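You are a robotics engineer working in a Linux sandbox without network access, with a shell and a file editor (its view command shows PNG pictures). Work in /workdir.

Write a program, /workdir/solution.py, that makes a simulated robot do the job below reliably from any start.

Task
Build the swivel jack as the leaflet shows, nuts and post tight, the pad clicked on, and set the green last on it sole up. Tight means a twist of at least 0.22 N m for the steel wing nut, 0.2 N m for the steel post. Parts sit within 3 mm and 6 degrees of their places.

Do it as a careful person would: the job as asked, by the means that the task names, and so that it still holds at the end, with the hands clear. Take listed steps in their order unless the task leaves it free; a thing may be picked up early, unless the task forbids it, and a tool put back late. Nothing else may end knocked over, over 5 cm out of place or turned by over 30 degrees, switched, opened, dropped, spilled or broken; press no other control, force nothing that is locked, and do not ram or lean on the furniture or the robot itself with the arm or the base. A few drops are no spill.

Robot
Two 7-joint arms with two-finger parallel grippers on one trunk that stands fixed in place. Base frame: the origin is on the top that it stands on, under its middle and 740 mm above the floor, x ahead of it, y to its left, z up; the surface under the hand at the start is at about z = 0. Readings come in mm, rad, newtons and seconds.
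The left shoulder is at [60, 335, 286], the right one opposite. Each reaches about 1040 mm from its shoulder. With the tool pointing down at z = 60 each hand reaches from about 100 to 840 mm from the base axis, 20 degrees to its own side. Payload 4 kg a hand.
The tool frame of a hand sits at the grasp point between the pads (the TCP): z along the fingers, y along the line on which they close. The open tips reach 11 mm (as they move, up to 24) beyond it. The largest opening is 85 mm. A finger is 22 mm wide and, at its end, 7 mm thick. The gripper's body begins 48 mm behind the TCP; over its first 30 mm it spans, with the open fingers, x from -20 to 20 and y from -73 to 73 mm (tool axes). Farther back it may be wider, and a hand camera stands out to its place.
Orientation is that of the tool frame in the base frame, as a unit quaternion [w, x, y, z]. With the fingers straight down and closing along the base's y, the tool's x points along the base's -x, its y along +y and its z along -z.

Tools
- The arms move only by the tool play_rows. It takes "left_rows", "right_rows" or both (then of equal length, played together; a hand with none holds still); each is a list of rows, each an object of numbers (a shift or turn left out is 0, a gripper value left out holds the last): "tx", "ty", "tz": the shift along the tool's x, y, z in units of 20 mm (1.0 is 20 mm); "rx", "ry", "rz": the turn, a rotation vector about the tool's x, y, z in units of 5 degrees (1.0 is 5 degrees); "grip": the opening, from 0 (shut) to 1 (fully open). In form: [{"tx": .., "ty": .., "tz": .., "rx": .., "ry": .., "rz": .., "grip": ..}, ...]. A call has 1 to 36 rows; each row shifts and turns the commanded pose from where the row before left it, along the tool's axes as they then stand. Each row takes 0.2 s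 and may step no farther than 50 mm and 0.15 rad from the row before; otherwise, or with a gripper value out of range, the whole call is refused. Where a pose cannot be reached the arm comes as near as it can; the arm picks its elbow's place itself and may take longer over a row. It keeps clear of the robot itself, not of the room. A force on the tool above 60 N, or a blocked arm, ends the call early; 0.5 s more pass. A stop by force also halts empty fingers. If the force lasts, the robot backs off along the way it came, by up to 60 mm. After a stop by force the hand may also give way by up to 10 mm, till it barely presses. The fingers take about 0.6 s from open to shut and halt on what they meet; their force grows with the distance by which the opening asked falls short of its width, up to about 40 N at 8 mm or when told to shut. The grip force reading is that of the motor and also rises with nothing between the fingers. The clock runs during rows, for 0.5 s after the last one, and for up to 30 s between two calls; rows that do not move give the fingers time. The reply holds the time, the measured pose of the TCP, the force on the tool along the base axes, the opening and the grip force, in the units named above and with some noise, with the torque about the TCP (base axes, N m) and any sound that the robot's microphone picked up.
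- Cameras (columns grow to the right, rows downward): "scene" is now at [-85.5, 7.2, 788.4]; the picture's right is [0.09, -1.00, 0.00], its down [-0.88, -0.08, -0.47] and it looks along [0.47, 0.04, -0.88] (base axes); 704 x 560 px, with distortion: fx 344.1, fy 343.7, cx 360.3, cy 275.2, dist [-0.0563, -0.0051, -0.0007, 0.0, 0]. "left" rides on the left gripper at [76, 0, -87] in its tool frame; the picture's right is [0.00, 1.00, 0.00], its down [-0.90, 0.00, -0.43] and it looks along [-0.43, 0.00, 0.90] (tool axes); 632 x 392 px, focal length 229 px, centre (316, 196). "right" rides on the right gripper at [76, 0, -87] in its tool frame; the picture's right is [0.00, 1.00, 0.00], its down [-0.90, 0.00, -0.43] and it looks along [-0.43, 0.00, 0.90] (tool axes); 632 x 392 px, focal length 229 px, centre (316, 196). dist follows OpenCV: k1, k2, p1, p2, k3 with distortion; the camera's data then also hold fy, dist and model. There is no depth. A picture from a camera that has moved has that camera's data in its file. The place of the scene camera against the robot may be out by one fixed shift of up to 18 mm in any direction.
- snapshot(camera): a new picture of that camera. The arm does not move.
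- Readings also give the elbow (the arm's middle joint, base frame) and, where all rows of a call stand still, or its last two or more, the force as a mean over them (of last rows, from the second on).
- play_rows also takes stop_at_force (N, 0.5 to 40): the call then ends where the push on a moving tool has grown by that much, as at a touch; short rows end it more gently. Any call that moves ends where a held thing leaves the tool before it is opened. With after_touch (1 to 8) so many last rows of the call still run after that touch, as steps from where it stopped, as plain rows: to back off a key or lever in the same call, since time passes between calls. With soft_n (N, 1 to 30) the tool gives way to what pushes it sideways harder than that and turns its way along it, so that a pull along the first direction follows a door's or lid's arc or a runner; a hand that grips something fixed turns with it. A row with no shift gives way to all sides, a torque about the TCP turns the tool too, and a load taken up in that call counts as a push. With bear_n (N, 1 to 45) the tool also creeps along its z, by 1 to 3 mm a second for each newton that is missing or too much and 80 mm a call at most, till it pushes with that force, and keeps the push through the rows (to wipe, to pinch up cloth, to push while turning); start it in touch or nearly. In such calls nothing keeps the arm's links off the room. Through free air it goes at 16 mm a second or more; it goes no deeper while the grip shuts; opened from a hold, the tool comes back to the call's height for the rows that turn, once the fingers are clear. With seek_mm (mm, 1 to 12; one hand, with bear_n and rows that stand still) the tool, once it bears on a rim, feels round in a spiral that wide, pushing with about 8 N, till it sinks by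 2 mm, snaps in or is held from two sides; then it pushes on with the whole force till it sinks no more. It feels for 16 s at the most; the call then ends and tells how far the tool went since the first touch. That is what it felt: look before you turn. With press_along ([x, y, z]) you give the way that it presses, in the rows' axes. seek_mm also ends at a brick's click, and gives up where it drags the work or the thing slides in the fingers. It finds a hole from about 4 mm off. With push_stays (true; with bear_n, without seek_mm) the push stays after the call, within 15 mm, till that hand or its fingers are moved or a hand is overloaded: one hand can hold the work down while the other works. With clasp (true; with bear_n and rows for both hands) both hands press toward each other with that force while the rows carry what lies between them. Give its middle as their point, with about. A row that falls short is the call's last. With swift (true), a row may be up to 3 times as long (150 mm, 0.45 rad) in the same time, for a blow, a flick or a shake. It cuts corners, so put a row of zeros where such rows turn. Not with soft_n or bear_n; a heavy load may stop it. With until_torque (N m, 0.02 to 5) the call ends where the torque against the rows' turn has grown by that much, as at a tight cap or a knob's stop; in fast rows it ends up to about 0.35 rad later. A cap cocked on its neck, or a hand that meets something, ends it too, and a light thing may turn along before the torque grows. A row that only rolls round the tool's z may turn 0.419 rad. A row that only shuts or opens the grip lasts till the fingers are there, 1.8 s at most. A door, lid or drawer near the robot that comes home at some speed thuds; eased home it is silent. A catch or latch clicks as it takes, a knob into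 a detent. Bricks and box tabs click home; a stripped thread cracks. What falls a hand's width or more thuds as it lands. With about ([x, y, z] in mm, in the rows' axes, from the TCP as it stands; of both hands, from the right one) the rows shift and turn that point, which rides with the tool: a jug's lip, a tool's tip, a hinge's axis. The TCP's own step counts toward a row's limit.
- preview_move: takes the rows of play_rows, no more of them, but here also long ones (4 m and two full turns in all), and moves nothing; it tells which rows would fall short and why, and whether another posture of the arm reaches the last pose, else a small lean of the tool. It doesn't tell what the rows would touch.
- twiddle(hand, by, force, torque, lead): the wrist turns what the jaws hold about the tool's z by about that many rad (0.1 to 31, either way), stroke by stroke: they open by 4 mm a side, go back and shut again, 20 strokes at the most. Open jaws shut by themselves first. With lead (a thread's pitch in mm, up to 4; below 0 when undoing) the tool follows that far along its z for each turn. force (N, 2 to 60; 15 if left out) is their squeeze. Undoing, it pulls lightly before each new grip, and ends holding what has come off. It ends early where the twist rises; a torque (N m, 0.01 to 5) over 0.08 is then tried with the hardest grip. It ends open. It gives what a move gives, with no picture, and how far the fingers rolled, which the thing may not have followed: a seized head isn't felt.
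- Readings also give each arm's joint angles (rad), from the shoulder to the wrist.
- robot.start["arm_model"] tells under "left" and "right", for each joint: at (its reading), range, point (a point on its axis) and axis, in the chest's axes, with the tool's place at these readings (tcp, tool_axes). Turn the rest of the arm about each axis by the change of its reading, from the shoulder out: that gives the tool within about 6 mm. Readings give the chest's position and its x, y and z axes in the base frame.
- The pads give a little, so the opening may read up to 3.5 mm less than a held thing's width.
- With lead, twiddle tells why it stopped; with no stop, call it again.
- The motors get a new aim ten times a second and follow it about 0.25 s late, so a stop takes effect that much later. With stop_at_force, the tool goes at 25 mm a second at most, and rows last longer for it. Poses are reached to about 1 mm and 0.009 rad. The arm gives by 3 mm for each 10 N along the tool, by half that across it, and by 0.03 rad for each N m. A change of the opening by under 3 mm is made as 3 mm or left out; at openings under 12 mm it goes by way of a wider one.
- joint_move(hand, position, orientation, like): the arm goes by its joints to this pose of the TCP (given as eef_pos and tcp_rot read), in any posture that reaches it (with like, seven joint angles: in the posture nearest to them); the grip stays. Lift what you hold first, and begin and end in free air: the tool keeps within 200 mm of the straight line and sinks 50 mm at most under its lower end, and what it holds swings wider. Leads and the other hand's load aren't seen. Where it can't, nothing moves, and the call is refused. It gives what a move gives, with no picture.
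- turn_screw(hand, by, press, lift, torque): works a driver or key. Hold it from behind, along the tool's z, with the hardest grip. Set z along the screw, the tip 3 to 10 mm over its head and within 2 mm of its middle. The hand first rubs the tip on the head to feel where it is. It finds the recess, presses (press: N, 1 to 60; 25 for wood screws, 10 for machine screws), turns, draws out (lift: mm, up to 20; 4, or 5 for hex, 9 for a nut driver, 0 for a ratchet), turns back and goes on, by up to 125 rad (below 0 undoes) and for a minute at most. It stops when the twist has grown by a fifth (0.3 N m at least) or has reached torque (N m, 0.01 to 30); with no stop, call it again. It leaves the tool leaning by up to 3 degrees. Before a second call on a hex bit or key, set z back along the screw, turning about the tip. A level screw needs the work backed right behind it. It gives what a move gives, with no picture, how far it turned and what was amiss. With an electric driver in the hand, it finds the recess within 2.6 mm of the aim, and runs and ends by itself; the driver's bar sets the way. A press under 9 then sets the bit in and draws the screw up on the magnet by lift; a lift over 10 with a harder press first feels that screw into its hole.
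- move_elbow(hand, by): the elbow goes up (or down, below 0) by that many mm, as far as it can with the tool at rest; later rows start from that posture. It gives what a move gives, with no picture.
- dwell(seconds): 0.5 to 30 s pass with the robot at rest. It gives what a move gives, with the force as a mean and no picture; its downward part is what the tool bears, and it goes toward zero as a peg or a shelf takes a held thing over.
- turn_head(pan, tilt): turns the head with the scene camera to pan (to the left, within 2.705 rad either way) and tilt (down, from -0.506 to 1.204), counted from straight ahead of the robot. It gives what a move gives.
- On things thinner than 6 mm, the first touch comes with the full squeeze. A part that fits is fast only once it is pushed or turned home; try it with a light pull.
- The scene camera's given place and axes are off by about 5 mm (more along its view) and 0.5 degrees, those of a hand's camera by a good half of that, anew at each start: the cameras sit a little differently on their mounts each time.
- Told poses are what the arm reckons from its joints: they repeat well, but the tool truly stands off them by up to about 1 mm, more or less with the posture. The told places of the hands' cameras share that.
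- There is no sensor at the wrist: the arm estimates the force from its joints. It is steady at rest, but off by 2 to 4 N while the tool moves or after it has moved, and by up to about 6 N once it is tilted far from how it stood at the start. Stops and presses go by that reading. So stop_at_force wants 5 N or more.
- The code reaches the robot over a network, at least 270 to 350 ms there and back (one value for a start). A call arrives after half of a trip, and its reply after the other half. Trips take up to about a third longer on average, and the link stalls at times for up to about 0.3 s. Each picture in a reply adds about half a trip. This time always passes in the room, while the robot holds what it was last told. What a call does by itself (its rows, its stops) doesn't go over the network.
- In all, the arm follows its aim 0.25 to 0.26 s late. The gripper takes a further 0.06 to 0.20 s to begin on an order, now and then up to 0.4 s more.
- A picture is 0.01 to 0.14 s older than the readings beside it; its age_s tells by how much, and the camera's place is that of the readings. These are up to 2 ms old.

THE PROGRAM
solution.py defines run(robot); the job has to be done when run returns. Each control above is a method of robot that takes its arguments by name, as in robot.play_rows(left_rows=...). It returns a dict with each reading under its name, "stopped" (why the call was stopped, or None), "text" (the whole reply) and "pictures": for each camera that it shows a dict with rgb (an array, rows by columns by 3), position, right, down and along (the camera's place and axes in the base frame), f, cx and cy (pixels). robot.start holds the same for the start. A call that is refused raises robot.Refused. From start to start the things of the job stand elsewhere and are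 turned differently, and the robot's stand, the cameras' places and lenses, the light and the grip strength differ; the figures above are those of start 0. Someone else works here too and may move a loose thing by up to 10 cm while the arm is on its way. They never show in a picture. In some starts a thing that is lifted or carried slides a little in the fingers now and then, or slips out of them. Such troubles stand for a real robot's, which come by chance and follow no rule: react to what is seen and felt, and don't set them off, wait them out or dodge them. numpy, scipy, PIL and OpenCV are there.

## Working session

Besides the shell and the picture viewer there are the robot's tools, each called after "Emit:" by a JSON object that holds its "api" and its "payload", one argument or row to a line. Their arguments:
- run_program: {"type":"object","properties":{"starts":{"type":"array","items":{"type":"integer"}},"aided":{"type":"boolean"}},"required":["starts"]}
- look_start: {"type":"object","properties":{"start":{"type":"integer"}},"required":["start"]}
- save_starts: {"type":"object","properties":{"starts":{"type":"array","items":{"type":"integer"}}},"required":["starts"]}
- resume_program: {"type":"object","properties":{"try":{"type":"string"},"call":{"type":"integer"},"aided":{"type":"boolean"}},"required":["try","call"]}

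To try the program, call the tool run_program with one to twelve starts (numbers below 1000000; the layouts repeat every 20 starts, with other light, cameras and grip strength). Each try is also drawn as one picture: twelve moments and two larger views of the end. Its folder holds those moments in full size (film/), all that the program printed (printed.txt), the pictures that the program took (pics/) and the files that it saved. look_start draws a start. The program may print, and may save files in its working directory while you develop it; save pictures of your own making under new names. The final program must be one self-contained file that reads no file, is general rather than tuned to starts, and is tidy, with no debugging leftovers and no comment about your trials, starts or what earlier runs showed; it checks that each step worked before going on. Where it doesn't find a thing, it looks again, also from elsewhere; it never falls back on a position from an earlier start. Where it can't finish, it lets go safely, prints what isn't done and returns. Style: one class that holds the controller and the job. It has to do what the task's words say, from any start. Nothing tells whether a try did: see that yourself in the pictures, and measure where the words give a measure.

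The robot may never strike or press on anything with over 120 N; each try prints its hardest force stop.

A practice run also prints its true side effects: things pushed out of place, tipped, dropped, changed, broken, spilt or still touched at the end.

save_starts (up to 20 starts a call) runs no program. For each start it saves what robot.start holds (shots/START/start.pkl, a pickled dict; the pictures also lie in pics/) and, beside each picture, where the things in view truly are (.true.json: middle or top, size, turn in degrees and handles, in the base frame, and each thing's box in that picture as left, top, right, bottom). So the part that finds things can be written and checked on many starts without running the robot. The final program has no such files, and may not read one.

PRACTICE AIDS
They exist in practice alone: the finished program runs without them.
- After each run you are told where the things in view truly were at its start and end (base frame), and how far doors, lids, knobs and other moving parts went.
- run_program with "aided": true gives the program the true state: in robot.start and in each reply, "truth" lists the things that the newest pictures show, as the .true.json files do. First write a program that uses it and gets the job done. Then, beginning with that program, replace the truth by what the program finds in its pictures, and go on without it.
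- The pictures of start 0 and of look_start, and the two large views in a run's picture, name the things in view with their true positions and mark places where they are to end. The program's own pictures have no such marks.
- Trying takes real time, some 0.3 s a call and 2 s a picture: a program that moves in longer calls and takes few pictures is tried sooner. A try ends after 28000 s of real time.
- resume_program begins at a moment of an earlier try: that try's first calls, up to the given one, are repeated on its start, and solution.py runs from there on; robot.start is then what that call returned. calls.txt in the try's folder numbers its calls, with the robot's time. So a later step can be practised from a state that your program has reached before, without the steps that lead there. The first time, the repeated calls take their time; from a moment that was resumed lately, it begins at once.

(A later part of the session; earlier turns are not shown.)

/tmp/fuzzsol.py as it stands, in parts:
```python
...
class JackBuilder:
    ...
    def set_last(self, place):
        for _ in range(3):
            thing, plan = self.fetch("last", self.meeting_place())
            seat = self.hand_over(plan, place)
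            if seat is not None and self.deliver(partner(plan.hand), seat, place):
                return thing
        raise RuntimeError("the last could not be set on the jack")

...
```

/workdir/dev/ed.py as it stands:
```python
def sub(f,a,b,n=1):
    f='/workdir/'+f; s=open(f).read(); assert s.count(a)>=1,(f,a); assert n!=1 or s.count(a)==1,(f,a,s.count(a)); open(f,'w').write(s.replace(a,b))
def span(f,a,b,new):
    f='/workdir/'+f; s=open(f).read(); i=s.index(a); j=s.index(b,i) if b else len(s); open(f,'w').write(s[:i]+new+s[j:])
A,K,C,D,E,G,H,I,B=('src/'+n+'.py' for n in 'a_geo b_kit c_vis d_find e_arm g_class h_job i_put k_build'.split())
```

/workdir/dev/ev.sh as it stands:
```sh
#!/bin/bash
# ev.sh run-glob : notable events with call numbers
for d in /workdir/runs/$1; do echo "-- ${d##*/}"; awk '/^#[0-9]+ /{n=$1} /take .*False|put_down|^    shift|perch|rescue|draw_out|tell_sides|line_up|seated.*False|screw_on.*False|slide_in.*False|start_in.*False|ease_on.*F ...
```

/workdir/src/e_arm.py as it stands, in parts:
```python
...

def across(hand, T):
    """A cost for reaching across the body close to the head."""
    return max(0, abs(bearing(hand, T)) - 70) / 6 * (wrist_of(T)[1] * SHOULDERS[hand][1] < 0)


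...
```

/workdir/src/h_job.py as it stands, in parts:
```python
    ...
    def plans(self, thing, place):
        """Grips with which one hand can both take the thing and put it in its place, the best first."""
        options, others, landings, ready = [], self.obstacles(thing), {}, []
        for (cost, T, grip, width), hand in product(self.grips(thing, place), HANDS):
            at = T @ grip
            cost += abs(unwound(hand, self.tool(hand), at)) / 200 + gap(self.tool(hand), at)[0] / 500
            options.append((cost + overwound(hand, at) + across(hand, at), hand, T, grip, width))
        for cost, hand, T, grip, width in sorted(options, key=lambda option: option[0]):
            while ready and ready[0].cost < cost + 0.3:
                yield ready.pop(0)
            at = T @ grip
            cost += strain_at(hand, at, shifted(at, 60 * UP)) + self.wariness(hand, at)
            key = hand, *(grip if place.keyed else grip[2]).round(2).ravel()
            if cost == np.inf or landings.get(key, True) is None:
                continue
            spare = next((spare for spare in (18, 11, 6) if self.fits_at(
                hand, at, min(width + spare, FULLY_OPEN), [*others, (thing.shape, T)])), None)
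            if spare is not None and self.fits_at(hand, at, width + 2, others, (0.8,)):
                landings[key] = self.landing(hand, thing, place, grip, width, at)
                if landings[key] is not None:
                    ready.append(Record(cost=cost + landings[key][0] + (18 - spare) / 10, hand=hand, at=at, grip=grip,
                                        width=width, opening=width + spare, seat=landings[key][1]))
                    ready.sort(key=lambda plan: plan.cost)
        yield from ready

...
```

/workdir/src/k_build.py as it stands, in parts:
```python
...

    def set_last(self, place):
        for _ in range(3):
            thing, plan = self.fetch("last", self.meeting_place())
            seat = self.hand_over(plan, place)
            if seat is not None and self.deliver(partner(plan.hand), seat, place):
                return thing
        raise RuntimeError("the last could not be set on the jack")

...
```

```bash
cd /workdir; python3 - <<'EOF'
exec(open('/workdir/dev/ed.py').read())
sub(B,'''    def set_last(self, place):
        for _ in range(3):''','''    def set_last(self, place):
        for _ in range(5):''')
EOF
python3 dev/mk.py dev/s_full.py; rm -rf src_047; cp -r src src_047; cat src/a_geo.py src/b_kit.py
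```

```text
"""Builds the swivel jack of the leaflet and sets the green last on it, sole up.

Every part has a small solid model. The hand cameras find the parts by colour and measure them by
fitting the models' edges; grips are chosen by checking reach and clearance at both ends of a carry.
Lengths are in mm, angles in degrees, and poses are 4x4 matrices in the robot's base frame.
"""
import os
from functools import lru_cache
from itertools import chain, islice, product
from types import SimpleNamespace as Record

os.environ.setdefault("OPENBLAS_NUM_THREADS", "1")

import cv2
import numpy as np
from scipy.spatial import ConvexHull
from scipy.spatial.transform import Rotation

UP = np.array([0.0, 0.0, 1.0])
HANDS = ("left", "right")


# ---------------------------------------------------------------- poses

def unit(v):
    return v / np.maximum(np.linalg.norm(v, axis=-1, keepdims=True), 1e-9)


def pose(at=(0, 0, 0), turn=(0, 0, 0)):
    """A pose from a place and a rotation vector or a rotation matrix."""
    out = np.eye(4)
    out[:3, 3] = at
    out[:3, :3] = turn if np.ndim(turn) == 2 else cv2.Rodrigues(np.radians(np.array(turn, float)))[0]
    return out


def spin(angle):
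    return pose(turn=(0, 0, angle))


def inverse(T):
    return pose(-T[:3, :3].T @ T[:3, 3], T[:3, :3].T)


def apply(T, points):
    return np.asarray(points, float) @ T[:3, :3].T + T[:3, 3]


def shifted(T, by):
    return pose(T[:3, 3] + by, T[:3, :3])


def twisted(T, shift, turn, centre):
    """T turned about a point and then shifted."""
    return pose(centre + shift, turn) @ shifted(T, -centre)


def turn_between(A, B):
    """The rotation vector, in A's axes, that leads from A to B."""
    return np.degrees(Rotation.from_matrix(A[:3, :3].T @ B[:3, :3]).as_rotvec())


def gap(A, B):
    return np.linalg.norm(A[:3, 3] - B[:3, 3]), np.linalg.norm(turn_between(A, B))


def tip_over(a, b):
    """The shortest rotation vector that takes direction a to direction b."""
    axis = np.cross(a, b)
    return unit(axis) * np.degrees(np.arctan2(np.linalg.norm(axis), np.dot(a, b)))


def tilt_of(T):
    return np.degrees(np.arccos(np.clip(T[2, 2], -1, 1)))


def slant_of(T):
    """How far the tool is from pointing straight down."""
    return 180 - tilt_of(T)


def heading(v):
    return np.degrees(np.arctan2(v[1], v[0]))


def pointing_down(yaw, lean=0.0):
    """The tool upright, then leaned about the line on which the fingers close."""
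    return spin(yaw) @ pose(turn=(0, 180 - lean, 0))


# ---------------------------------------------------------------- solid models

def disc(r, x=0.0, y=0.0, sides=24):
    a = np.arange(sides) * 2 * np.pi / sides
    r = r / np.cos(np.pi / sides) ** 0.7
    return np.c_[x + r * np.cos(a), y + r * np.sin(a)]


def prism(outlines, low, high):
    outline = np.vstack(outlines)
    return np.vstack([np.c_[outline, np.full(len(outline), z)] for z in (low, high)])


def turned(*profile, x=0.0, y=0.0, sides=24):
    return np.vstack([np.c_[disc(r, x, y, sides), np.full(sides, z)] for r, z in profile])


def box(xs, ys, zs):
    return np.array(list(product(xs, ys, zs)), float)


def slab(length, width, height, radius):
    """A block on z = 0 with all its edges rounded."""
    quarter = np.radians([0, 30, 60, 90])
    bulge = radius * np.array([(np.cos(a) * np.cos(b), np.sin(a) * np.cos(b), np.sin(b))
                               for a, b in product(quarter, quarter)])
    core = np.array([length, width, height]) / 2 - radius
    return np.vstack([(core + bulge) * signs for signs in product((-1, 1), repeat=3)]) + height / 2 * UP


def solid(colour, points):
    hull = ConvexHull(points)
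    return Record(colour=colour, hull=hull, corners=hull.points[hull.vertices],
                  planes=np.unique(hull.equations.round(4), axis=0))


def distance_to(piece, points):
    """How far the points lie outside a convex piece at the least; below zero inside it."""
    return (points @ piece.planes[:, :3].T + piece.planes[:, 3]).max(-1)


def edge_samples(a, b, first, second, sharp, step):
    count = max(1, round(np.linalg.norm(b - a) / step))
    return [[*(a + (b - a) * (t + 0.5) / count), *(b - a) / count, *first, *second, sharp] for t in range(count)]


def model(pieces, holes=(), marks=(), step=2.0):
    """A shape of convex pieces (colour, points), holes (x, y, radius, low, high) and printed outlines."""
    solids, rows = [solid(*piece) for piece in pieces], []
    for piece in solids:
        hull, mine = piece.hull, []
        for i, around in enumerate(hull.neighbors):
            for k, j in enumerate(around):
                first, second = hull.equations[[i, j], :3]
                if i < j and first @ second < 0.9999:
                    ends = hull.points[np.delete(hull.simplices[i], k)]
                    mine += edge_samples(*ends, first, second, first @ second < 0.6, step)
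        mine = np.array(mine)
        for other in solids:
            if other is not piece:
                mine = mine[distance_to(other, mine[:, :3]) > 0.05]
        rows += list(mine)
    lines = [(disc(r, x, y, 16), z, side) for x, y, r, low, high in holes
             for z, side in ((low, -UP), (high, UP)) if z is not None]
    for outline, z, side in lines + [(outline, z, UP) for outline, z in marks]:
        outline = np.c_[outline, np.full(len(outline), z)]
        for a, b in zip(outline, np.roll(outline, 1, 0)):
            rows += edge_samples(a, b, side, side, True, step)
    rows, corners = np.array(rows, float), np.vstack([piece.corners for piece in solids])
    middle = (corners.min(0) + corners.max(0)) / 2
    return Record(solids=solids, holes=holes, points=rows[:, :3], tangents=rows[:, 3:6], first=rows[:, 6:9],
                  second=rows[:, 9:12], sharp=rows[:, 12] > 0, corners=corners, middle=middle,
                  radius=np.linalg.norm(corners - middle, axis=1).max(), skin=np.vstack([corners, rows[:, :3]]))


def clearance(shape, T, others, enough=10.0):
    """The least gap between a shape and the bench or the other (shape, pose) pairs, up to `enough`."""
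    points, back = apply(T, shape.skin), inverse(T)
    low, high = points.min(0), points.max(0)
    least = min(enough, low[2])
    for other, place in others:
        corners = apply(place, other.corners)
        start, end = corners.min(0) - enough, corners.max(0) + enough
        if (start < high).all() and (end > low).all():
            close = apply(inverse(place), points[((points > start) & (points < end)).all(1)])
            corners = apply(back, corners[((corners > low - enough) & (corners < high + enough)).all(1)])
            for pieces, inside in ((other.solids, close), (shape.solids, corners)):
                if len(inside):
                    least = min(least, *(distance_to(piece, inside).min() for piece in pieces))
    return least


# ---------------------------------------------------------------- the kit

WOOD, GREY, TEAL, GREEN, GOLD, RED = range(6)
UPRIGHT, LYING, UPSIDE_DOWN = (0, 0, 0), (0, 90, 0), (0, 180, 0)
SPINDLE, STUD, INDEX, ROD = -70, 53, 18, 70
BOARD_TOP, BED_LEVEL, STUD_TOP, SPINDLE_TOP = 12, 14, 33.2, 57
LEAD, TIGHT = 1.3, 0.28


def across(low, high, width, x=0, yaw=None, depth=None, slant=57):
    """A hold on an upright line of a part: from any side, or with the jaws closing along y turned by yaw."""
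    return Record(frame=pose((x, 0, (low + high) / 2), (0, 0, yaw or 0)), length=high - low, width=width,
                  step=15 if yaw is None else 180, depth=depth or min(15, (high - low) / 2 + 6), slant=slant)


def end_to_end(radius, height):
    """A hold on both ends of a round part that lies with its x downward."""
    frame = pose((0, 0, height / 2), (0, -90, 0)) @ spin(90)
    return Record(frame=frame, length=1.4 * radius, width=height, step=180, depth=radius + 3, slant=57)


def on_edge(x, y, height, side, depth=3):
    """A hold on the top and the underside of a part that has fallen over, with the side at that heading up."""
    frame = pose((x, y, height / 2), (0, 0, side + 90)) @ pose(turn=(90, 0, 0))
    return Record(frame=frame, length=20, width=height, step=180, depth=depth, slant=57)


def kind(shape, holds=(), rests=(UPRIGHT,), period=0, **more):
    """A sort of part, with the ways in which it can be held and in which it usually rests on a flat floor.

    period: the turn about its z after which it looks the same again; 0 if it is round.
    reversible: it is the same either way up.
    tumbles, edge_holds: how else it may rest after a fall, and how it can then be held to be stood up.
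    twin: a turn about its middle after which only its holes tell how it lies.
    leans: angles from which it tips upright when it is let go.
    creep: by how much its width in the fingers may vary while it is still held well.
    least: the likeness at which it counts as seen.
    plain: how far under its top its colour shows, if not all over. Steel mirrors the wood except where it faces up.
    """
    colour = shape.solids[0].colour
    usual = dict(reversible=False, tumbles=(), edge_holds=[], twin=None, leans=(0,), creep=4, least=0.16,
                 plain=int(colour == GREY))
    shape = Record(**vars(shape), **{**usual, **more}, colour=colour, holds=holds, usual_rests=rests, period=period)
    shape.rests = *rests, *shape.tumbles
    coloured = np.vstack([piece.corners for piece in shape.solids if piece.colour == shape.colour])
    shape.body = (coloured.min(0) + coloured.max(0)) / 2
    return shape


def tumbled(shape, T):
    """Whether the part, flat on its floor, rests in a way that it only comes to by a fall."""
    erect = abs(T[2, 2]) if shape.reversible else T[2, 2]
    return all(abs(erect - pose(turn=rest)[2, 2]) > 0.1 for rest in shape.usual_rests)


def tube(colour, outer, inner, height, **more):
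    shape = model([(colour, turned((outer, 0), (outer, height)))], [(0, 0, inner, 0, height)])
    holds = [across(0, height, 2 * outer)] + (height > 2 * outer) * [end_to_end(outer, height)]
    return kind(shape, holds, reversible=True, **more)


def last_shape():
    """The last on its sole with the toe along x: level slices of the heel, upright ones of the forefoot."""
    def rounded_end(z, end, length, wide):
        a = np.radians(np.arange(-90, 91, 15))
        return np.c_[end + length * (1 - np.cos(a)), wide * np.sin(a), np.full(len(a), z)]

    def neck(z):
        return [rounded_end(z, -100, 32, 21.2), rounded_end(z, -7.3, -42, 21.2)]

    def forefoot(x, middle, wide, low, high):
        side = (0.94, 0), (1, 0.25), (0.96, 0.55), (0.83, 0.8), (0.59, 0.97)
        return [(x, middle + sign * wide * y, low + (high - low) * z) for y, z in side for sign in (-1, 1)]

    heel = [rounded_end(*row) for row in ((0, -107.2, 31, 28.1), (9, -110.7, 32, 29.8), (24, -112, 31, 28.7),
                                          (42, -109.8, 33.5, 27), (65, -104.6, 36.5, 24.7), (65, 7.3, -42, 24.2))]
    front = [forefoot(*row) for row in (
        (-45, 0, 28.9, 0, 58), (-20, 0, 30.3, 0, 71), (0, 0, 33.7, 0, 58), (14, 0, 36.5, 0, 51), (30, 0, 39.1, 0, 45),
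        (48, 0.6, 39.7, 0, 41.5), (64, 1.2, 38.5, 0.8, 36), (80, 2, 34, 2, 32.3), (95, 3, 25.8, 4.5, 29.8),
        (105, 3.6, 15.9, 6.8, 27.7), (111, 4, 4.2, 8.4, 23))]
    pieces = heel + neck(87) + front[:1], neck(84) + neck(LAST_HEIGHT), front[:3], front[2:5], front[4:]
    return model([(GREEN, np.vstack(piece)) for piece in pieces], [(LAST_HOLE, 0, 5.4, None, LAST_HEIGHT)], step=3)


LAST_HOLE, LAST_HEIGHT, WAIST = -64.7, 109, 66
WING = [(7, 2.4), (11.3, 2.4), (18, 10.4), (19, 17.5), (16.4, 20.7), (11.5, 20.5), (7, 11.7)]
ON_HUB, ON_BOTH_WINGS, ON_ONE_WING = (90, 0, 0), (121, 0, 0), ((89.1, -14.9, 14.9), (89.1, 14.9, -14.9))
LABEL = np.array([(45, -64.6, 10), (115.6, -64.6, 10), (115.6, -50.1, 10), (45, -50.1, 10)])
BED = kind(model(
    [(GREY, slab(250, 140, 10, 2))]
    + [(GREY, turned((4, 10), (4, STUD_TOP - 2), (3, STUD_TOP), x=SPINDLE, y=y)) for y in (-STUD, STUD)]
    + [(GREY, turned((3, 10), (3, 19.5), (1.7, 21.5), x=INDEX, y=y)) for y in (-38, 38)],
    marks=[(LABEL[:, :2], 10)], step=3), period=360)
THREAD_TIP = model([(GREY, turned((4, -7), (4, -2), (3, 0)))], marks=[(disc(3)[::2], 0)], step=1)
KINDS = {
    "last": kind(
        last_shape(), [across(86, 109, 45.5, -48, 0)], period=360, creep=8, least=0.08, leans=(0, 28, 34),
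        tumbles=((95.4, -7.9, 0), (-95.4, -7.9, 0)), edge_holds=[on_edge(26, 0, 56, side, 0) for side in (90, -90)]),
    "swivel arm": kind(
        model([(TEAL, prism([disc(20), disc(15, 140)], 0, 14)), (GREY, turned((5, 14), (5, 100), (3.5, 102), x=140))],
              [(0, 0, 8.4, 0, 14), (88, 0, 4.2, 0, 14)]),
        [across(0, 14, 35.5, 64, 0)], period=360, leans=(0, 38, 44),
        tumbles=((90, 3.2, 0), (-90, 3.2, 0)), edge_holds=[on_edge(70, 0, 14, side) for side in (90, -90)]),
    "spindle foot": kind(
        model([(TEAL, prism([disc(15, 0, -STUD), box((-26, 26), (-11, 11), (0,))[:, :2], disc(15, 0, STUD)], 0, 10)),
               (TEAL, turned((20, 10), (20, 18))), (GREY, turned((8, 18), (8, 46.5), (6.5, 48))),
               (GREY, turned((4, 48), (4, SPINDLE_TOP - 2), (3, SPINDLE_TOP)))],
              [(0, y, 4.5, 0, 10) for y in (-STUD, STUD)]),
        [across(0, 10, 52, 0, 90)], period=180, leans=(0, 36, 48),
        tumbles=((0, 116, 0),), edge_holds=[on_edge(0, y, 10, side, -3) for y in (35, -35) for side in (0, 180)]),
    "saddle": kind(
        model([(TEAL, turned((12.5, 0), (12.5, 12))), (TEAL, turned((18, 12), (18, 16))),
               (TEAL, turned((5.75, 16), (5.75, 22)))], [(0, 0, 5.5, 0, None)]),
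        [across(11, 17, 36, depth=12)], tumbles=((0, 65.4, 0), UPSIDE_DOWN), leans=(0, 25)),
    "pad": kind(
        model([(RED, turned((16.7, 0), (17.6, 0.9), (17.6, 11.1), (16.7, 12)))], [(0, 0, 6.2, 0, None)]),
        [across(0, 12, 36)], tumbles=(LYING,), twin=UPSIDE_DOWN, leans=(0, 30)),
    "index pin": kind(
        model([(RED, turned((6.75, 38), (9, 44), (9, 50), (7, 52))), (RED, turned((8, 30), (8, 33), (6.75, 38))),
               (GREY, turned((3, 0), (4, 1.5), (4, 30)))]),
        [across(42, 52, 18), end_to_end(6, 52)], (UPRIGHT, LYING), leans=(), least=0.1),
    "bearing ring": tube(GOLD, 19.6, 8.4, 8, tumbles=(LYING,)),
    "spacer": tube(GOLD, 12.2, 5.5, 10, tumbles=(LYING,)),
    "brass pin": kind(
        model([(GOLD, turned((4.2, 0), (5, 1), (5.02, 21), (5, 41), (4.2, 42)))]),
        [across(22, 42, 10), end_to_end(5, 42)], (UPRIGHT, LYING), reversible=True, plain=22),
    "index block": kind(
        model([(GREY, slab(24, 100, 26, 3))],
              [(0, y, 3.2 if abs(y) > 20 else 4.25, 0, 26) for y in range(-38, 39, 19)]),
        [across(2, 26, 24, 0, 90)], period=180, reversible=True, leans=(0, 35, 37),
        twin=LYING, edge_holds=[on_edge(0, 0, 26, side, -5) for side in (0, 180)]),
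    "collar": tube(GREY, 15.7, 8.5, 8, tumbles=(LYING,)),
    "sleeve": tube(GREY, 11, 5.5, 58, rests=(UPRIGHT, LYING)),
    "post": kind(
        model([(GREY, turned((12.7, 0), (12.7, 28)))], [(0, 0, 4.9, None, 28), (0, 0, 3.8, 0, None)]),
        [across(6, 28, 25.4), end_to_end(12.7, 28)], (UPRIGHT, LYING), twin=UPSIDE_DOWN),
    "wing nut": kind(
        model([(GREY, turned((8.2, 0), (8.2, 9.8)))]
              + [(GREY, [(sign * x, y, z) for x, z in WING for y in (-1.8, 1.8)]) for sign in (-1, 1)],
              [(0, 0, 4.1, 0, 9.8)], step=1.5),
        [across(14, 21, 38, 0, 90, depth=12, slant=35)], (UPRIGHT, ON_BOTH_WINGS, ON_HUB, *ON_ONE_WING),
        period=180, leans=(0, 24, 36), least=0.2),
    "washer": tube(GREY, 11, 4.3, 4),
}
PAIRS, PLATES = ("spacer", "wing nut", "washer"), ("bed", "spindle foot", "index block", "swivel arm")
SWINGING = "swivel arm", "index pin", "sleeve", "spacer", "saddle", "pad"

# What surrounds the bed, from the board's top under its middle. Parts can rest on the first three.
TAG = (-350, -72)
BOARD = model([(WOOD, box((-419, 419), (-82.5, 226), (-12, 0)))], step=50)
RACK = model([(WOOD, box((-380, -364), (-46, 45), (0, 8)))], step=50)
HOLDER = model([(WOOD, box((168, 268), (169, 205), (0, 18)))], step=50)
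EASEL = (252, -12), (252, 8), (383, 240), (420, 240), (420, -12)
LEAFLET = model([(GREY, [(x, y, z) for x in (-225, 225) for y, z in EASEL]),
                 (GREY, box((-900, 900), (420, 500), (-12, 900)))], step=500)
FLANNEL = model([(RED, box((434, 700), (-100, 110), (-12, 28)))], step=500)
TRUNK = model([(GREY, turned((58, 0), (58, 136), sides=12)), (GREY, box((-66, 85), (-32, 43), (64, 136))),
               (GREY, turned((53, 136), (53, 800), sides=12))]
              + [(GREY, turned((52, 0), (52, 340), x=60, y=y, sides=12)) for y in (-335, 335)], step=500)
```

Emit:
{"api": "run_program", "payload": {
  "starts": [219,202,205,206,208,210,213,214,215,217],
  "aided": false
}}

```text
start 219: the program ran to its end; ended at 1590 s after 791 calls; force stops 0; side effects: none; picture: runs/047_start219/film.png
truly, at the start (base frame, mm): spindle foot middle [253.0, 358.0, 40.0], turned -90.0 degrees; steel washer middle [223.0, 535.0, 22.0], turned -90.0 degrees; steel washer middle [273.0, 535.0, 22.0], turned -90.0 degrees; index block middle [248.0, 453.0, 25.0], turned -90.0 degrees; brass bearing ring middle [216.0, -245.0, 16.0], turned 92.0 degrees; swivel arm middle [398.0, 165.0, 63.0], turned -90.0 degrees; black collar middle [285.0, -242.0, 16.0], turned -162.0 degrees; brass last pin middle [438.0, -27.0, 33.0], turned -90.0 degrees; red index pin middle [414.0, -125.0, 21.0], turned 36.0 degrees; long toe sleeve middle [377.0, -55.0, 41.0], turned 134.0 degrees; yellow spacer middle [193.0, -111.0, 17.0], turned -65.0 degrees; yellow spacer middle [338.0, -151.0, 17.0], turned 94.0 degrees; toe saddle middle [435.0, -222.0, 23.0], turned 166.0 degrees; green last middle [377.0, 428.0, 66.0], turned 91.0 degrees; steel wing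 nut middle [151.0, 43.0, 9.0], turned -69.0 degrees; steel wing nut middle [130.0, -6.0, 9.0], turned -177.0 degrees
truly, at the end (base frame, mm): spindle foot middle [250.0, 233.0, 52.0], turned -90.0 degrees; steel washer middle [303.0, 232.0, 36.0], turned -106.0 degrees; steel washer middle [198.0, 233.0, 36.0], turned -112.0 degrees; index block middle [251.0, 144.0, 37.0], turned -90.0 degrees; brass bearing ring middle [250.0, 233.0, 46.0], turned 48.0 degrees; swivel arm middle [251.0, 165.0, 101.0], turned -90.0 degrees; black collar middle [250.0, 233.0, 68.0], turned 139.0 degrees; brass last pin middle [250.0, 233.0, 107.0], turned -87.0 degrees; red index pin middle [251.0, 145.0, 60.0], turned 79.0 degrees; long toe sleeve middle [251.0, 92.0, 93.0], turned 129.0 degrees; yellow spacer middle [251.0, 92.0, 127.0], turned 95.0 degrees; green last middle [249.0, 167.0, 154.0], turned -90.0 degrees; steel wing nut middle [303.0, 233.0, 48.0], turned 136.0 degrees; steel wing nut middle [197.0, 233.0, 48.0], turned -126.0 degrees; steel post middle [250.0, 233.0, 86.0], turned -79.0 degrees; far heel margin middle [342.0, -723.0, 186.0], turned to 74.5 degrees (shut 0.0, open 80.0)
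truly, parts that move: far heel margin turns from 0 (shut) to 80 (open) degrees: 74.5 at the start, 74.5 to 74.5 on the way, 74.5 at the end
The jack is built and the last sits on it.

start 202: the program ran to its end; ended at 1294 s after 667 calls; force stops 0; side effects: none; picture: runs/047_start202/film.png
truly, at the start (base frame, mm): spindle foot middle [303.0, 308.0, 40.0], turned -90.0 degrees; steel washer middle [273.0, 485.0, 22.0], turned -90.0 degrees; steel washer middle [323.0, 485.0, 22.0], turned -90.0 degrees; index block middle [353.0, 411.0, 25.0], turned 78.0 degrees; brass bearing ring middle [140.0, -190.0, 4.0], turned 14.0 degrees; swivel arm middle [414.0, 97.0, 63.0], turned -88.0 degrees; black collar middle [366.0, -189.0, 16.0], turned 121.0 degrees; brass last pin middle [488.0, -77.0, 33.0], turned -90.0 degrees; red index pin middle [492.0, -191.0, 21.0], turned -62.0 degrees; long toe sleeve middle [481.0, -36.0, 41.0], turned 68.0 degrees; yellow spacer middle [167.0, 37.0, 5.0], turned -38.0 degrees; yellow spacer middle [211.0, -114.0, 12.0], turned -67.0 degrees; toe saddle middle [432.0, -296.0, 23.0], turned -80.0 degrees; green last middle [459.0, 377.0, 66.0], turned -90.0 degrees; steel wing nut middle [326.0, -71.0, 20.0], turned 73.0 degrees; steel wing nut middle [283.0, -163.0, 20.0], turned 56.0 degrees
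truly, at the end (base frame, mm): spindle foot middle [302.0, 183.0, 52.0], turned -90.0 degrees; steel washer middle [355.0, 182.0, 36.0], turned -91.0 degrees; steel washer middle [249.0, 183.0, 36.0], turned -113.0 degrees; index block middle [301.0, 95.0, 37.0], turned -90.0 degrees; brass bearing ring middle [301.0, 183.0, 46.0], turned 14.0 degrees; swivel arm middle [302.0, 116.0, 101.0], turned -90.0 degrees; black collar middle [302.0, 183.0, 68.0], turned 121.0 degrees; brass last pin middle [302.0, 183.0, 107.0], turned -91.0 degrees; red index pin middle [302.0, 95.0, 60.0], turned -56.0 degrees; long toe sleeve middle [302.0, 43.0, 93.0], turned 66.0 degrees; yellow spacer middle [302.0, 43.0, 127.0], turned -39.0 degrees; yellow spacer middle [303.0, 43.0, 137.0], turned -60.0 degrees; green last middle [300.0, 118.0, 154.0], turned -90.0 degrees; steel wing nut middle [249.0, 183.0, 48.0], turned 117.0 degrees; steel wing nut middle [355.0, 183.0, 48.0], turned 130.0 degrees; steel post middle [302.0, 183.0, 86.0], turned 39.0 degrees
The jack is built and the last sits on it.

start 205: the program ran to its end; ended at 1594 s after 743 calls; force stops 0; side effects: none; picture: runs/047_start205/film.png
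truly, at the start (base frame, mm): spindle foot middle [253.0, 358.0, 40.0], turned -90.0 degrees; steel washer middle [223.0, 535.0, 22.0], turned -90.0 degrees; steel washer middle [273.0, 535.0, 22.0], turned -90.0 degrees; index block middle [202.0, 483.0, 25.0], turned -77.0 degrees; brass bearing ring middle [223.0, -224.0, 16.0], turned -76.0 degrees; swivel arm middle [412.0, 219.0, 63.0], turned -71.0 degrees; black collar middle [128.0, -82.0, 4.0], turned -153.0 degrees; brass last pin middle [438.0, -27.0, 33.0], turned -90.0 degrees; red index pin middle [395.0, 27.0, 21.0], turned 122.0 degrees; long toe sleeve middle [407.0, 80.0, 41.0], turned -92.0 degrees; yellow spacer middle [292.0, -224.0, 17.0], turned -34.0 degrees; yellow spacer middle [251.0, -4.0, 17.0], turned 40.0 degrees; toe saddle middle [441.0, -272.0, 16.0], turned -171.0 degrees; green last middle [406.0, 499.0, 66.0], turned 100.0 degrees; steel wing nut middle [132.0, 22.0, 9.0], turned 178.0 degrees; steel wing nut middle [206.0, -60.0, 21.0], turned 149.0 degrees
truly, at the end (base frame, mm): spindle foot middle [251.0, 233.0, 52.0], turned -90.0 degrees; steel washer middle [303.0, 233.0, 36.0], turned -108.0 degrees; steel washer middle [197.0, 233.0, 36.0], turned -108.0 degrees; index block middle [251.0, 145.0, 37.0], turned -90.0 degrees; brass bearing ring middle [251.0, 232.0, 46.0], turned -136.0 degrees; swivel arm middle [251.0, 165.0, 101.0], turned -90.0 degrees; black collar middle [251.0, 233.0, 68.0], turned -152.0 degrees; brass last pin middle [251.0, 233.0, 107.0], turned -90.0 degrees; red index pin middle [251.0, 145.0, 60.0], turned 81.0 degrees; long toe sleeve middle [251.0, 93.0, 93.0], turned -99.0 degrees; green last middle [251.0, 167.0, 154.0], turned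 -90.0 degrees; steel wing nut middle [304.0, 233.0, 48.0], turned -135.0 degrees; steel wing nut middle [198.0, 233.0, 48.0], turned -121.0 degrees; steel post middle [251.0, 233.0, 86.0], turned -133.0 degrees; far heel margin middle [342.0, -723.0, 186.0], turned to 74.5 degrees (shut 0.0, open 80.0); near heel margin middle [283.0, -723.0, 186.0], turned to 77.1 degrees (shut 0.0, open 80.0)
truly, parts that move: far heel margin turns from 0 (shut) to 80 (open) degrees: 74.5 at the start, 74.5 to 74.5 on the way, 74.5 at the end; near heel margin turns from 0 (shut) to 80 (open) degrees: 77.1 at the start, 77.1 to 77.1 on the way, 77.1 at the end
The jack is built and the last sits on it.

start 206: the program ran to its end; ended at 1525 s after 763 calls; force stops 0; side effects: none; picture: runs/047_start206/film.png
truly, at the start (base frame, mm): spindle foot middle [303.0, 308.0, 40.0], turned -90.0 degrees; steel washer middle [273.0, 485.0, 22.0], turned -90.0 degrees; steel washer middle [323.0, 485.0, 22.0], turned -90.0 degrees; index block middle [452.0, 281.0, 25.0], turned -102.0 degrees; brass bearing ring middle [119.0, -194.0, 4.0], turned 24.0 degrees; swivel arm middle [428.0, 133.0, 63.0], turned -99.0 degrees; black collar middle [334.0, -95.0, 16.0], turned 119.0 degrees; brass last pin middle [488.0, -77.0, 33.0], turned -90.0 degrees; red index pin middle [461.0, -268.0, 21.0], turned 82.0 degrees; long toe sleeve middle [419.0, -166.0, 41.0], turned -69.0 degrees; yellow spacer middle [273.0, -94.0, 17.0], turned 101.0 degrees; yellow spacer middle [107.0, 37.0, 5.0], turned 67.0 degrees; toe saddle middle [436.0, -87.0, 23.0], turned -27.0 degrees; green last middle [518.0, 469.0, 66.0], turned 81.0 degrees; steel wing nut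 middle [200.0, 21.0, 9.0], turned -45.0 degrees; steel wing nut middle [339.0, -274.0, 21.0], turned -58.0 degrees
truly, at the end (base frame, mm): spindle foot middle [300.0, 183.0, 52.0], turned -90.0 degrees; steel washer middle [353.0, 183.0, 36.0], turned -109.0 degrees; steel washer middle [248.0, 183.0, 36.0], turned -104.0 degrees; index block middle [301.0, 95.0, 37.0], turned -90.0 degrees; brass bearing ring middle [300.0, 183.0, 46.0], turned 24.0 degrees; swivel arm middle [300.0, 116.0, 101.0], turned -90.0 degrees; black collar middle [300.0, 183.0, 68.0], turned 119.0 degrees; brass last pin middle [300.0, 183.0, 107.0], turned -91.0 degrees; red index pin middle [301.0, 95.0, 60.0], turned 77.0 degrees; long toe sleeve middle [301.0, 43.0, 93.0], turned -69.0 degrees; yellow spacer middle [300.0, 43.0, 137.0], turned 100.0 degrees; yellow spacer middle [301.0, 43.0, 127.0], turned 68.0 degrees; green last middle [299.0, 119.0, 154.0], turned -90.0 degrees; steel wing nut middle [353.0, 183.0, 48.0], turned 134.0 degrees; steel wing nut middle [247.0, 183.0, 48.0], turned 114.0 degrees; steel post middle [300.0, 183.0, 86.0], turned -96.0 degrees
The jack is built and the last sits on it.

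start 208: the program ran to its end; ended at 1473 s after 672 calls; force stops 0; side effects: none; picture: runs/047_start208/film.png
truly, at the start (base frame, mm): spindle foot middle [253.0, 308.0, 40.0], turned -90.0 degrees; steel washer middle [223.0, 485.0, 22.0], turned -90.0 degrees; steel washer middle [273.0, 485.0, 22.0], turned -90.0 degrees; index block middle [176.0, 440.0, 25.0], turned 102.0 degrees; brass bearing ring middle [15.0, -203.0, 4.0], turned 137.0 degrees; swivel arm middle [420.0, 179.0, 63.0], turned 116.0 degrees; black collar middle [158.0, -75.0, 11.0], turned -78.0 degrees; brass last pin middle [438.0, -77.0, 33.0], turned -90.0 degrees; red index pin middle [371.0, 24.0, 21.0], turned -78.0 degrees; long toe sleeve middle [420.0, -290.0, 41.0], turned -41.0 degrees; yellow spacer middle [254.0, -301.0, 17.0], turned -91.0 degrees; yellow spacer middle [294.0, -176.0, 17.0], turned 151.0 degrees; toe saddle middle [473.0, -221.0, 23.0], turned 16.0 degrees; green last middle [453.0, 507.0, 66.0], turned 62.0 degrees; steel wing nut middle [123.0, -11.0, 9.0], turned 61.0 degrees; steel wing nut middle [185.0, -150.0, 21.0], turned -175.0 degrees
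truly, at the end (base frame, mm): spindle foot middle [250.0, 183.0, 52.0], turned -90.0 degrees; steel washer middle [303.0, 183.0, 36.0], turned -91.0 degrees; index block middle [251.0, 94.0, 37.0], turned 90.0 degrees; brass bearing ring middle [15.0, -203.0, 4.0], turned 137.0 degrees; swivel arm middle [420.0, 178.0, 63.0], turned 116.0 degrees; black collar middle [157.0, -75.0, 11.0], turned -78.0 degrees; brass last pin middle [438.0, -77.0, 33.0], turned -90.0 degrees; red index pin middle [371.0, 25.0, 21.0], turned -78.0 degrees; long toe sleeve middle [420.0, -290.0, 41.0], turned -41.0 degrees; yellow spacer middle [254.0, -301.0, 17.0], turned -91.0 degrees; yellow spacer middle [294.0, -176.0, 17.0], turned 151.0 degrees; toe saddle middle [473.0, -221.0, 23.0], turned 16.0 degrees; green last middle [453.0, 507.0, 66.0], turned 62.0 degrees; steel wing nut middle [201.0, -163.0, 20.0], turned -61.0 degrees; steel wing nut middle [198.0, 183.0, 48.0], turned -123.0 degrees; steel post middle [304.0, -57.0, 26.0], turned 77.0 degrees
Stopped because the wing nut could not be picked up. Not fitted: last, swivel arm, saddle, pad, index pin, bearing ring, spacer, brass pin, collar, sleeve, post, wing nut.

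start 210: the program ran to its end; ended at 2159 s after 1061 calls; force stops 0; side effects: none; picture: runs/047_start210/film.png
truly, at the start (base frame, mm): spindle foot middle [431.0, 462.0, 40.0], turned -90.0 degrees; steel washer middle [223.0, 585.0, 22.0], turned -90.0 degrees; steel washer middle [273.0, 585.0, 22.0], turned -90.0 degrees; index block middle [248.0, 503.0, 25.0], turned -90.0 degrees; brass bearing ring middle [193.0, -171.0, 16.0], turned -75.0 degrees; swivel arm middle [439.0, 288.0, 63.0], turned -91.0 degrees; black collar middle [325.0, -38.0, 16.0], turned 13.0 degrees; brass last pin middle [438.0, 23.0, 33.0], turned -90.0 degrees; red index pin middle [368.0, 89.0, 21.0], turned 104.0 degrees; long toe sleeve middle [397.0, -90.0, 41.0], turned -79.0 degrees; yellow spacer middle [341.0, -132.0, 17.0], turned -156.0 degrees; yellow spacer middle [112.0, 64.0, 5.0], turned -44.0 degrees; toe saddle middle [397.0, -193.0, 23.0], turned 38.0 degrees; green last middle [441.0, 604.0, 66.0], turned 24.0 degrees; steel wing nut middle [149.0, -28.0, 9.0], turned -108.0 degrees; steel wing nut middle [147.0, -78.0, 9.0], turned 35.0 degrees
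truly, at the end (base frame, mm): spindle foot middle [252.0, 283.0, 52.0], turned -90.0 degrees; steel washer middle [197.0, 283.0, 36.0], turned 114.0 degrees; steel washer middle [304.0, 283.0, 36.0], turned 171.0 degrees; index block middle [251.0, 195.0, 37.0], turned -90.0 degrees; brass bearing ring middle [251.0, 283.0, 46.0], turned -135.0 degrees; swivel arm middle [252.0, 216.0, 101.0], turned -90.0 degrees; black collar middle [252.0, 283.0, 68.0], turned 13.0 degrees; brass last pin middle [252.0, 283.0, 107.0], turned -149.0 degrees; red index pin middle [251.0, 195.0, 60.0], turned -101.0 degrees; long toe sleeve middle [252.0, 144.0, 93.0], turned -32.0 degrees; yellow spacer middle [252.0, 143.0, 127.0], turned -28.0 degrees; green last middle [251.0, 218.0, 154.0], turned -90.0 degrees; steel wing nut middle [304.0, 283.0, 48.0], turned 140.0 degrees; steel wing nut middle [198.0, 283.0, 48.0], turned -175.0 degrees; steel post middle [252.0, 283.0, 86.0], turned 71.0 degrees; far heel margin middle [342.0, -673.0, 186.0], turned to 74.5 degrees (shut 0.0, open 80.0)
truly, parts that move: far heel margin turns from 0 (shut) to 80 (open) degrees: 74.5 at the start, 74.5 to 74.5 on the way, 74.5 at the end
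The jack is built and the last sits on it.

start 213: the program ran to its end; ended at 1429 s after 698 calls; force stops 0; side effects: none; picture: runs/047_start213/film.png
truly, at the start (base frame, mm): spindle foot middle [303.0, 308.0, 40.0], turned -90.0 degrees; steel washer middle [273.0, 485.0, 22.0], turned -90.0 degrees; steel washer middle [323.0, 485.0, 22.0], turned -90.0 degrees; index block middle [298.0, 403.0, 25.0], turned -90.0 degrees; brass bearing ring middle [91.0, -181.0, 4.0], turned -179.0 degrees; swivel arm middle [448.0, 115.0, 63.0], turned -90.0 degrees; black collar middle [362.0, -181.0, 16.0], turned 13.0 degrees; brass last pin middle [488.0, -77.0, 33.0], turned -90.0 degrees; red index pin middle [494.0, 200.0, 21.0], turned -3.0 degrees; long toe sleeve middle [452.0, -244.0, 41.0], turned -137.0 degrees; yellow spacer middle [161.0, -38.0, 5.0], turned -74.0 degrees; yellow spacer middle [291.0, -163.0, 17.0], turned -27.0 degrees; toe saddle middle [403.0, -272.0, 23.0], turned -90.0 degrees; green last middle [478.0, 417.0, 66.0], turned -94.0 degrees; steel wing nut middle [229.0, -131.0, 21.0], turned -98.0 degrees; steel wing nut middle [179.0, -100.0, 9.0], turned -99.0 degrees
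truly, at the end (base frame, mm): spindle foot middle [301.0, 182.0, 52.0], turned -90.0 degrees; steel washer middle [353.0, 182.0, 36.0], turned -90.0 degrees; steel washer middle [248.0, 183.0, 36.0], turned -89.0 degrees; index block middle [300.0, 95.0, 37.0], turned -90.0 degrees; brass bearing ring middle [301.0, 183.0, 46.0], turned 105.0 degrees; swivel arm middle [300.0, 115.0, 101.0], turned -91.0 degrees; black collar middle [302.0, 182.0, 68.0], turned 12.0 degrees; brass last pin middle [301.0, 183.0, 107.0], turned -90.0 degrees; red index pin middle [301.0, 94.0, 60.0], turned 56.0 degrees; long toe sleeve middle [299.0, 43.0, 93.0], turned -137.0 degrees; green last middle [300.0, 118.0, 154.0], turned -90.0 degrees; steel wing nut middle [248.0, 183.0, 48.0], turned -59.0 degrees; steel wing nut middle [354.0, 183.0, 48.0], turned 41.0 degrees; steel post middle [301.0, 182.0, 86.0], turned -156.0 degrees; near heel margin middle [333.0, -773.0, 186.0], turned to 77.1 degrees (shut 0.0, open 80.0); far heel margin middle [392.0, -773.0, 186.0], turned to 74.5 degrees (shut 0.0, open 80.0)
truly, parts that move: near heel margin turns from 0 (shut) to 80 (open) degrees: 77.1 at the start, 77.1 to 77.1 on the way, 77.1 at the end; far heel margin turns from 0 (shut) to 80 (open) degrees: 74.5 at the start, 74.5 to 74.5 on the way, 74.5 at the end
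The jack is built and the last sits on it.

start 214: the program ran to its end; ended at 1478 s after 716 calls; force stops 0; side effects: none; picture: runs/047_start214/film.png
truly, at the start (base frame, mm): spindle foot middle [253.0, 358.0, 40.0], turned -90.0 degrees; steel washer middle [223.0, 535.0, 22.0], turned -90.0 degrees; steel washer middle [273.0, 535.0, 22.0], turned -90.0 degrees; index block middle [365.0, 597.0, 22.0], turned 124.0 degrees; brass bearing ring middle [40.0, -178.0, 4.0], turned 83.0 degrees; swivel arm middle [398.0, 165.0, 63.0], turned -90.0 degrees; black collar middle [289.0, -145.0, 16.0], turned -153.0 degrees; brass last pin middle [438.0, -27.0, 33.0], turned -90.0 degrees; red index pin middle [432.0, 35.0, 21.0], turned 105.0 degrees; long toe sleeve middle [389.0, -100.0, 41.0], turned 8.0 degrees; yellow spacer middle [115.0, -121.0, 5.0], turned 102.0 degrees; yellow spacer middle [184.0, -98.0, 17.0], turned -158.0 degrees; toe saddle middle [422.0, -197.0, 23.0], turned -155.0 degrees; green last middle [417.0, 403.0, 66.0], turned 85.0 degrees; steel wing nut middle [127.0, 77.0, 9.0], turned 72.0 degrees; steel wing nut middle [149.0, 0.0, 9.0], turned -102.0 degrees
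truly, at the end (base frame, mm): spindle foot middle [251.0, 234.0, 52.0], turned -90.0 degrees; steel washer middle [304.0, 233.0, 36.0], turned -90.0 degrees; steel washer middle [198.0, 233.0, 36.0], turned -91.0 degrees; index block middle [251.0, 145.0, 37.0], turned 90.0 degrees; brass bearing ring middle [251.0, 234.0, 46.0], turned 142.0 degrees; swivel arm middle [251.0, 166.0, 101.0], turned -90.0 degrees; black collar middle [251.0, 233.0, 68.0], turned -155.0 degrees; brass last pin middle [251.0, 234.0, 107.0], turned -90.0 degrees; red index pin middle [251.0, 145.0, 60.0], turned 79.0 degrees; long toe sleeve middle [251.0, 94.0, 93.0], turned 8.0 degrees; green last middle [250.0, 169.0, 154.0], turned -90.0 degrees; steel wing nut middle [198.0, 233.0, 48.0], turned -131.0 degrees; steel wing nut middle [304.0, 233.0, 48.0], turned -139.0 degrees; steel post middle [251.0, 234.0, 86.0], turned 149.0 degrees; far heel margin middle [342.0, -723.0, 186.0], turned to 74.5 degrees (shut 0.0, open 80.0); near heel margin middle [284.0, -723.0, 186.0], turned to 77.1 degrees (shut 0.0, open 80.0)
truly, parts that move: far heel margin turns from 0 (shut) to 80 (open) degrees: 74.5 at the start, 74.5 to 74.5 on the way, 74.5 at the end; near heel margin turns from 0 (shut) to 80 (open) degrees: 77.1 at the start, 77.1 to 77.1 on the way, 77.1 at the end
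The jack is built and the last sits on it.

start 215: the program ran to its end; ended at 1347 s after 663 calls; force stops 0; side effects: none; picture: runs/047_start215/film.png
truly, at the start (base frame, mm): spindle foot middle [303.0, 308.0, 40.0], turned -90.0 degrees; steel washer middle [273.0, 485.0, 22.0], turned -90.0 degrees; steel washer middle [323.0, 485.0, 22.0], turned -90.0 degrees; index block middle [298.0, 403.0, 25.0], turned -90.0 degrees; brass bearing ring middle [240.0, -284.0, 16.0], turned -56.0 degrees; swivel arm middle [448.0, 115.0, 63.0], turned -90.0 degrees; black collar middle [332.0, -261.0, 16.0], turned -128.0 degrees; brass last pin middle [488.0, -77.0, 33.0], turned -90.0 degrees; red index pin middle [455.0, -158.0, 21.0], turned -94.0 degrees; long toe sleeve middle [452.0, -277.0, 41.0], turned -140.0 degrees; yellow spacer middle [139.0, -165.0, 5.0], turned 163.0 degrees; yellow spacer middle [329.0, -76.0, 17.0], turned 67.0 degrees; toe saddle middle [514.0, -241.0, 23.0], turned 95.0 degrees; green last middle [460.0, 497.0, 66.0], turned 80.0 degrees; steel wing nut middle [224.0, -175.0, 20.0], turned 74.0 degrees; steel wing nut middle [328.0, -193.0, 20.0], turned -96.0 degrees
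truly, at the end (base frame, mm): spindle foot middle [301.0, 182.0, 52.0], turned -90.0 degrees; steel washer middle [354.0, 183.0, 36.0], turned -90.0 degrees; steel washer middle [249.0, 184.0, 36.0], turned -90.0 degrees; index block middle [301.0, 95.0, 37.0], turned -90.0 degrees; brass bearing ring middle [301.0, 183.0, 46.0], turned -61.0 degrees; swivel arm middle [301.0, 115.0, 101.0], turned -90.0 degrees; black collar middle [301.0, 183.0, 68.0], turned -128.0 degrees; brass last pin middle [301.0, 182.0, 107.0], turned -90.0 degrees; red index pin middle [302.0, 95.0, 60.0], turned -123.0 degrees; long toe sleeve middle [302.0, 43.0, 93.0], turned -141.0 degrees; green last middle [301.0, 117.0, 154.0], turned -91.0 degrees; steel wing nut middle [354.0, 183.0, 48.0], turned 133.0 degrees; steel wing nut middle [248.0, 183.0, 48.0], turned 108.0 degrees; steel post middle [301.0, 182.0, 86.0], turned 72.0 degrees; near heel margin middle [333.0, -773.0, 186.0], turned to 77.1 degrees (shut 0.0, open 80.0); far heel margin middle [392.0, -773.0, 186.0], turned to 74.5 degrees (shut 0.0, open 80.0)
truly, parts that move: near heel margin turns from 0 (shut) to 80 (open) degrees: 77.1 at the start, 77.1 to 77.1 on the way, 77.1 at the end; far heel margin turns from 0 (shut) to 80 (open) degrees: 74.5 at the start, 74.5 to 74.5 on the way, 74.5 at the end
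The jack is built and the last sits on it.

start 217: the program ran to its end; ended at 1433 s after 700 calls; force stops 0; side effects: none; picture: runs/047_start217/film.png
truly, at the start (base frame, mm): spindle foot middle [303.0, 358.0, 40.0], turned -90.0 degrees; steel washer middle [273.0, 535.0, 22.0], turned -90.0 degrees; steel washer middle [323.0, 535.0, 22.0], turned -90.0 degrees; index block middle [203.0, 487.0, 22.0], turned -43.0 degrees; brass bearing ring middle [92.0, -185.0, 4.0], turned 41.0 degrees; swivel arm middle [448.0, 165.0, 63.0], turned -90.0 degrees; black collar middle [338.0, -87.0, 16.0], turned 33.0 degrees; brass last pin middle [488.0, -27.0, 33.0], turned -90.0 degrees; red index pin middle [442.0, 0.0, 21.0], turned -105.0 degrees; long toe sleeve middle [400.0, 83.0, 41.0], turned -77.0 degrees; yellow spacer middle [187.0, -15.0, 5.0], turned -63.0 degrees; yellow spacer middle [125.0, -38.0, 5.0], turned 117.0 degrees; toe saddle middle [409.0, -163.0, 23.0], turned -134.0 degrees; green last middle [559.0, 498.0, 63.0], turned -46.0 degrees; steel wing nut middle [199.0, 84.0, 9.0], turned 70.0 degrees; steel wing nut middle [272.0, -75.0, 21.0], turned 156.0 degrees
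truly, at the end (base frame, mm): spindle foot middle [300.0, 233.0, 52.0], turned -90.0 degrees; steel washer middle [354.0, 233.0, 36.0], turned -89.0 degrees; steel washer middle [248.0, 233.0, 36.0], turned -83.0 degrees; index block middle [301.0, 145.0, 37.0], turned -90.0 degrees; brass bearing ring middle [301.0, 232.0, 46.0], turned 41.0 degrees; swivel arm middle [301.0, 165.0, 101.0], turned -90.0 degrees; black collar middle [300.0, 233.0, 68.0], turned 32.0 degrees; brass last pin middle [301.0, 233.0, 107.0], turned -90.0 degrees; red index pin middle [301.0, 145.0, 60.0], turned -57.0 degrees; long toe sleeve middle [302.0, 92.0, 93.0], turned -80.0 degrees; yellow spacer middle [301.0, 93.0, 127.0], turned -62.0 degrees; yellow spacer middle [302.0, 92.0, 137.0], turned 116.0 degrees; green last middle [301.0, 168.0, 154.0], turned -90.0 degrees; steel wing nut middle [354.0, 233.0, 48.0], turned 151.0 degrees; steel wing nut middle [248.0, 233.0, 48.0], turned -121.0 degrees; steel post middle [300.0, 233.0, 86.0], turned 102.0 degrees
The jack is built and the last sits on it.
```

```bash
cd /workdir; python3 - <<'EOF'
exec(open('/workdir/dev/ed.py').read())
sub(E,"def across(hand, T):","def crosswise(hand, T):")
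sub(H,"+ across(hand, at)","+ crosswise(hand, at)")
EOF
dev/ev.sh '047_*' | cut -c1-900; grep "=====" runs/047_start208/log.txt
```

```text
-- 047_start202
#47 take_stock ; 
-- 047_start205
#47 take_stock ; #267 put_down left ; #267 shift <wing nut s0.38> ; #398 seek; #620 take <spacer s0.49> -> False ; 
-- 047_start206
#47 take_stock ; #281 put_down left ; #281 shift <wing nut s0.56> ; #471 DROP; #473 take <index pin s0.56> -> False ; #487 DROP; #489 take <index pin s0.57> -> False ; 
-- 047_start208
#47 take_stock ; #259 put_down left ; #259 shift <wing nut s0.44> ; #318 take_stock ; #334 put_down left ; #334 shift <wing nut s0.50> ; #361 put_down left ; #361 shift <wing nut s0.48> ; #406 take_stock ; #430 put_down left ; #430 shift <wing nut s0.47> ; #485 take_stock ; #499 put_down right ; #499 shift <wing nut s0.48> ; #522 put_down right ; #522 shift <wing nut s0.49> ; #576 take_stock ; #593 DROP; #595 shift <wing nut s0.48> ; #654 take_stock ; #670 put_down left ; #670 shift <wing nut s0.49> ; #670 raise RuntimeError(f"the {name} could not be picked up"); #670RuntimeError: the wing nut could not be picked up; 
-- 047_start210
#47 take_stock ; #131 seated <washer s0.42> left -> False ; #134 perch left <washer s0.42> ; #134 rescue left <washer s0.42> -> False ; #271 BLOCKED; #344 put_down left ; #344 shift <washer s0.15> ; #401 put_down left ; #401 shift <wing nut s0.46> ; #453 take_stock ; #470 put_down left ; #470 shift <wing nut s0.51> ; #687 screw_on left -> False ; #691 perch left <wing nut s0.31> -> ; #706 rescue left <wing nut s0.31> -> True ; 
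-- 047_start213
#46 take_stock ; 
-- 047_start214
#51 take_stock ; #251 put_down left ; #251 shift <wing nut s0.43> ; 
-- 047_start215
#47 take_stock ; #351 seek; 
-- 047_start217
#47 take_stock ; #263 put_down right ; #263 shift <wing nut s0.53> ; 
-- 047_start219
#47 take_stock ; #64REFUSED joint_move it found no way there; nothing moved; #159 put_down left ; #159 shift <wing nut s0.37> ; #221 take_stock ; #235 put_down right ; #235 shift <wing nut s0.45> ; #648 seek; 
===== survey  done at call 47 t 72.8
===== fit_part index block done at call 63 t 130.3
===== fit_part spindle foot done at call 79 t 156.8
===== fit_part washer done at call 105 t 197.2
===== fit_part washer done at call 131 t 239.1
===== fit_part wing nut done at call 237 t 472.6
```

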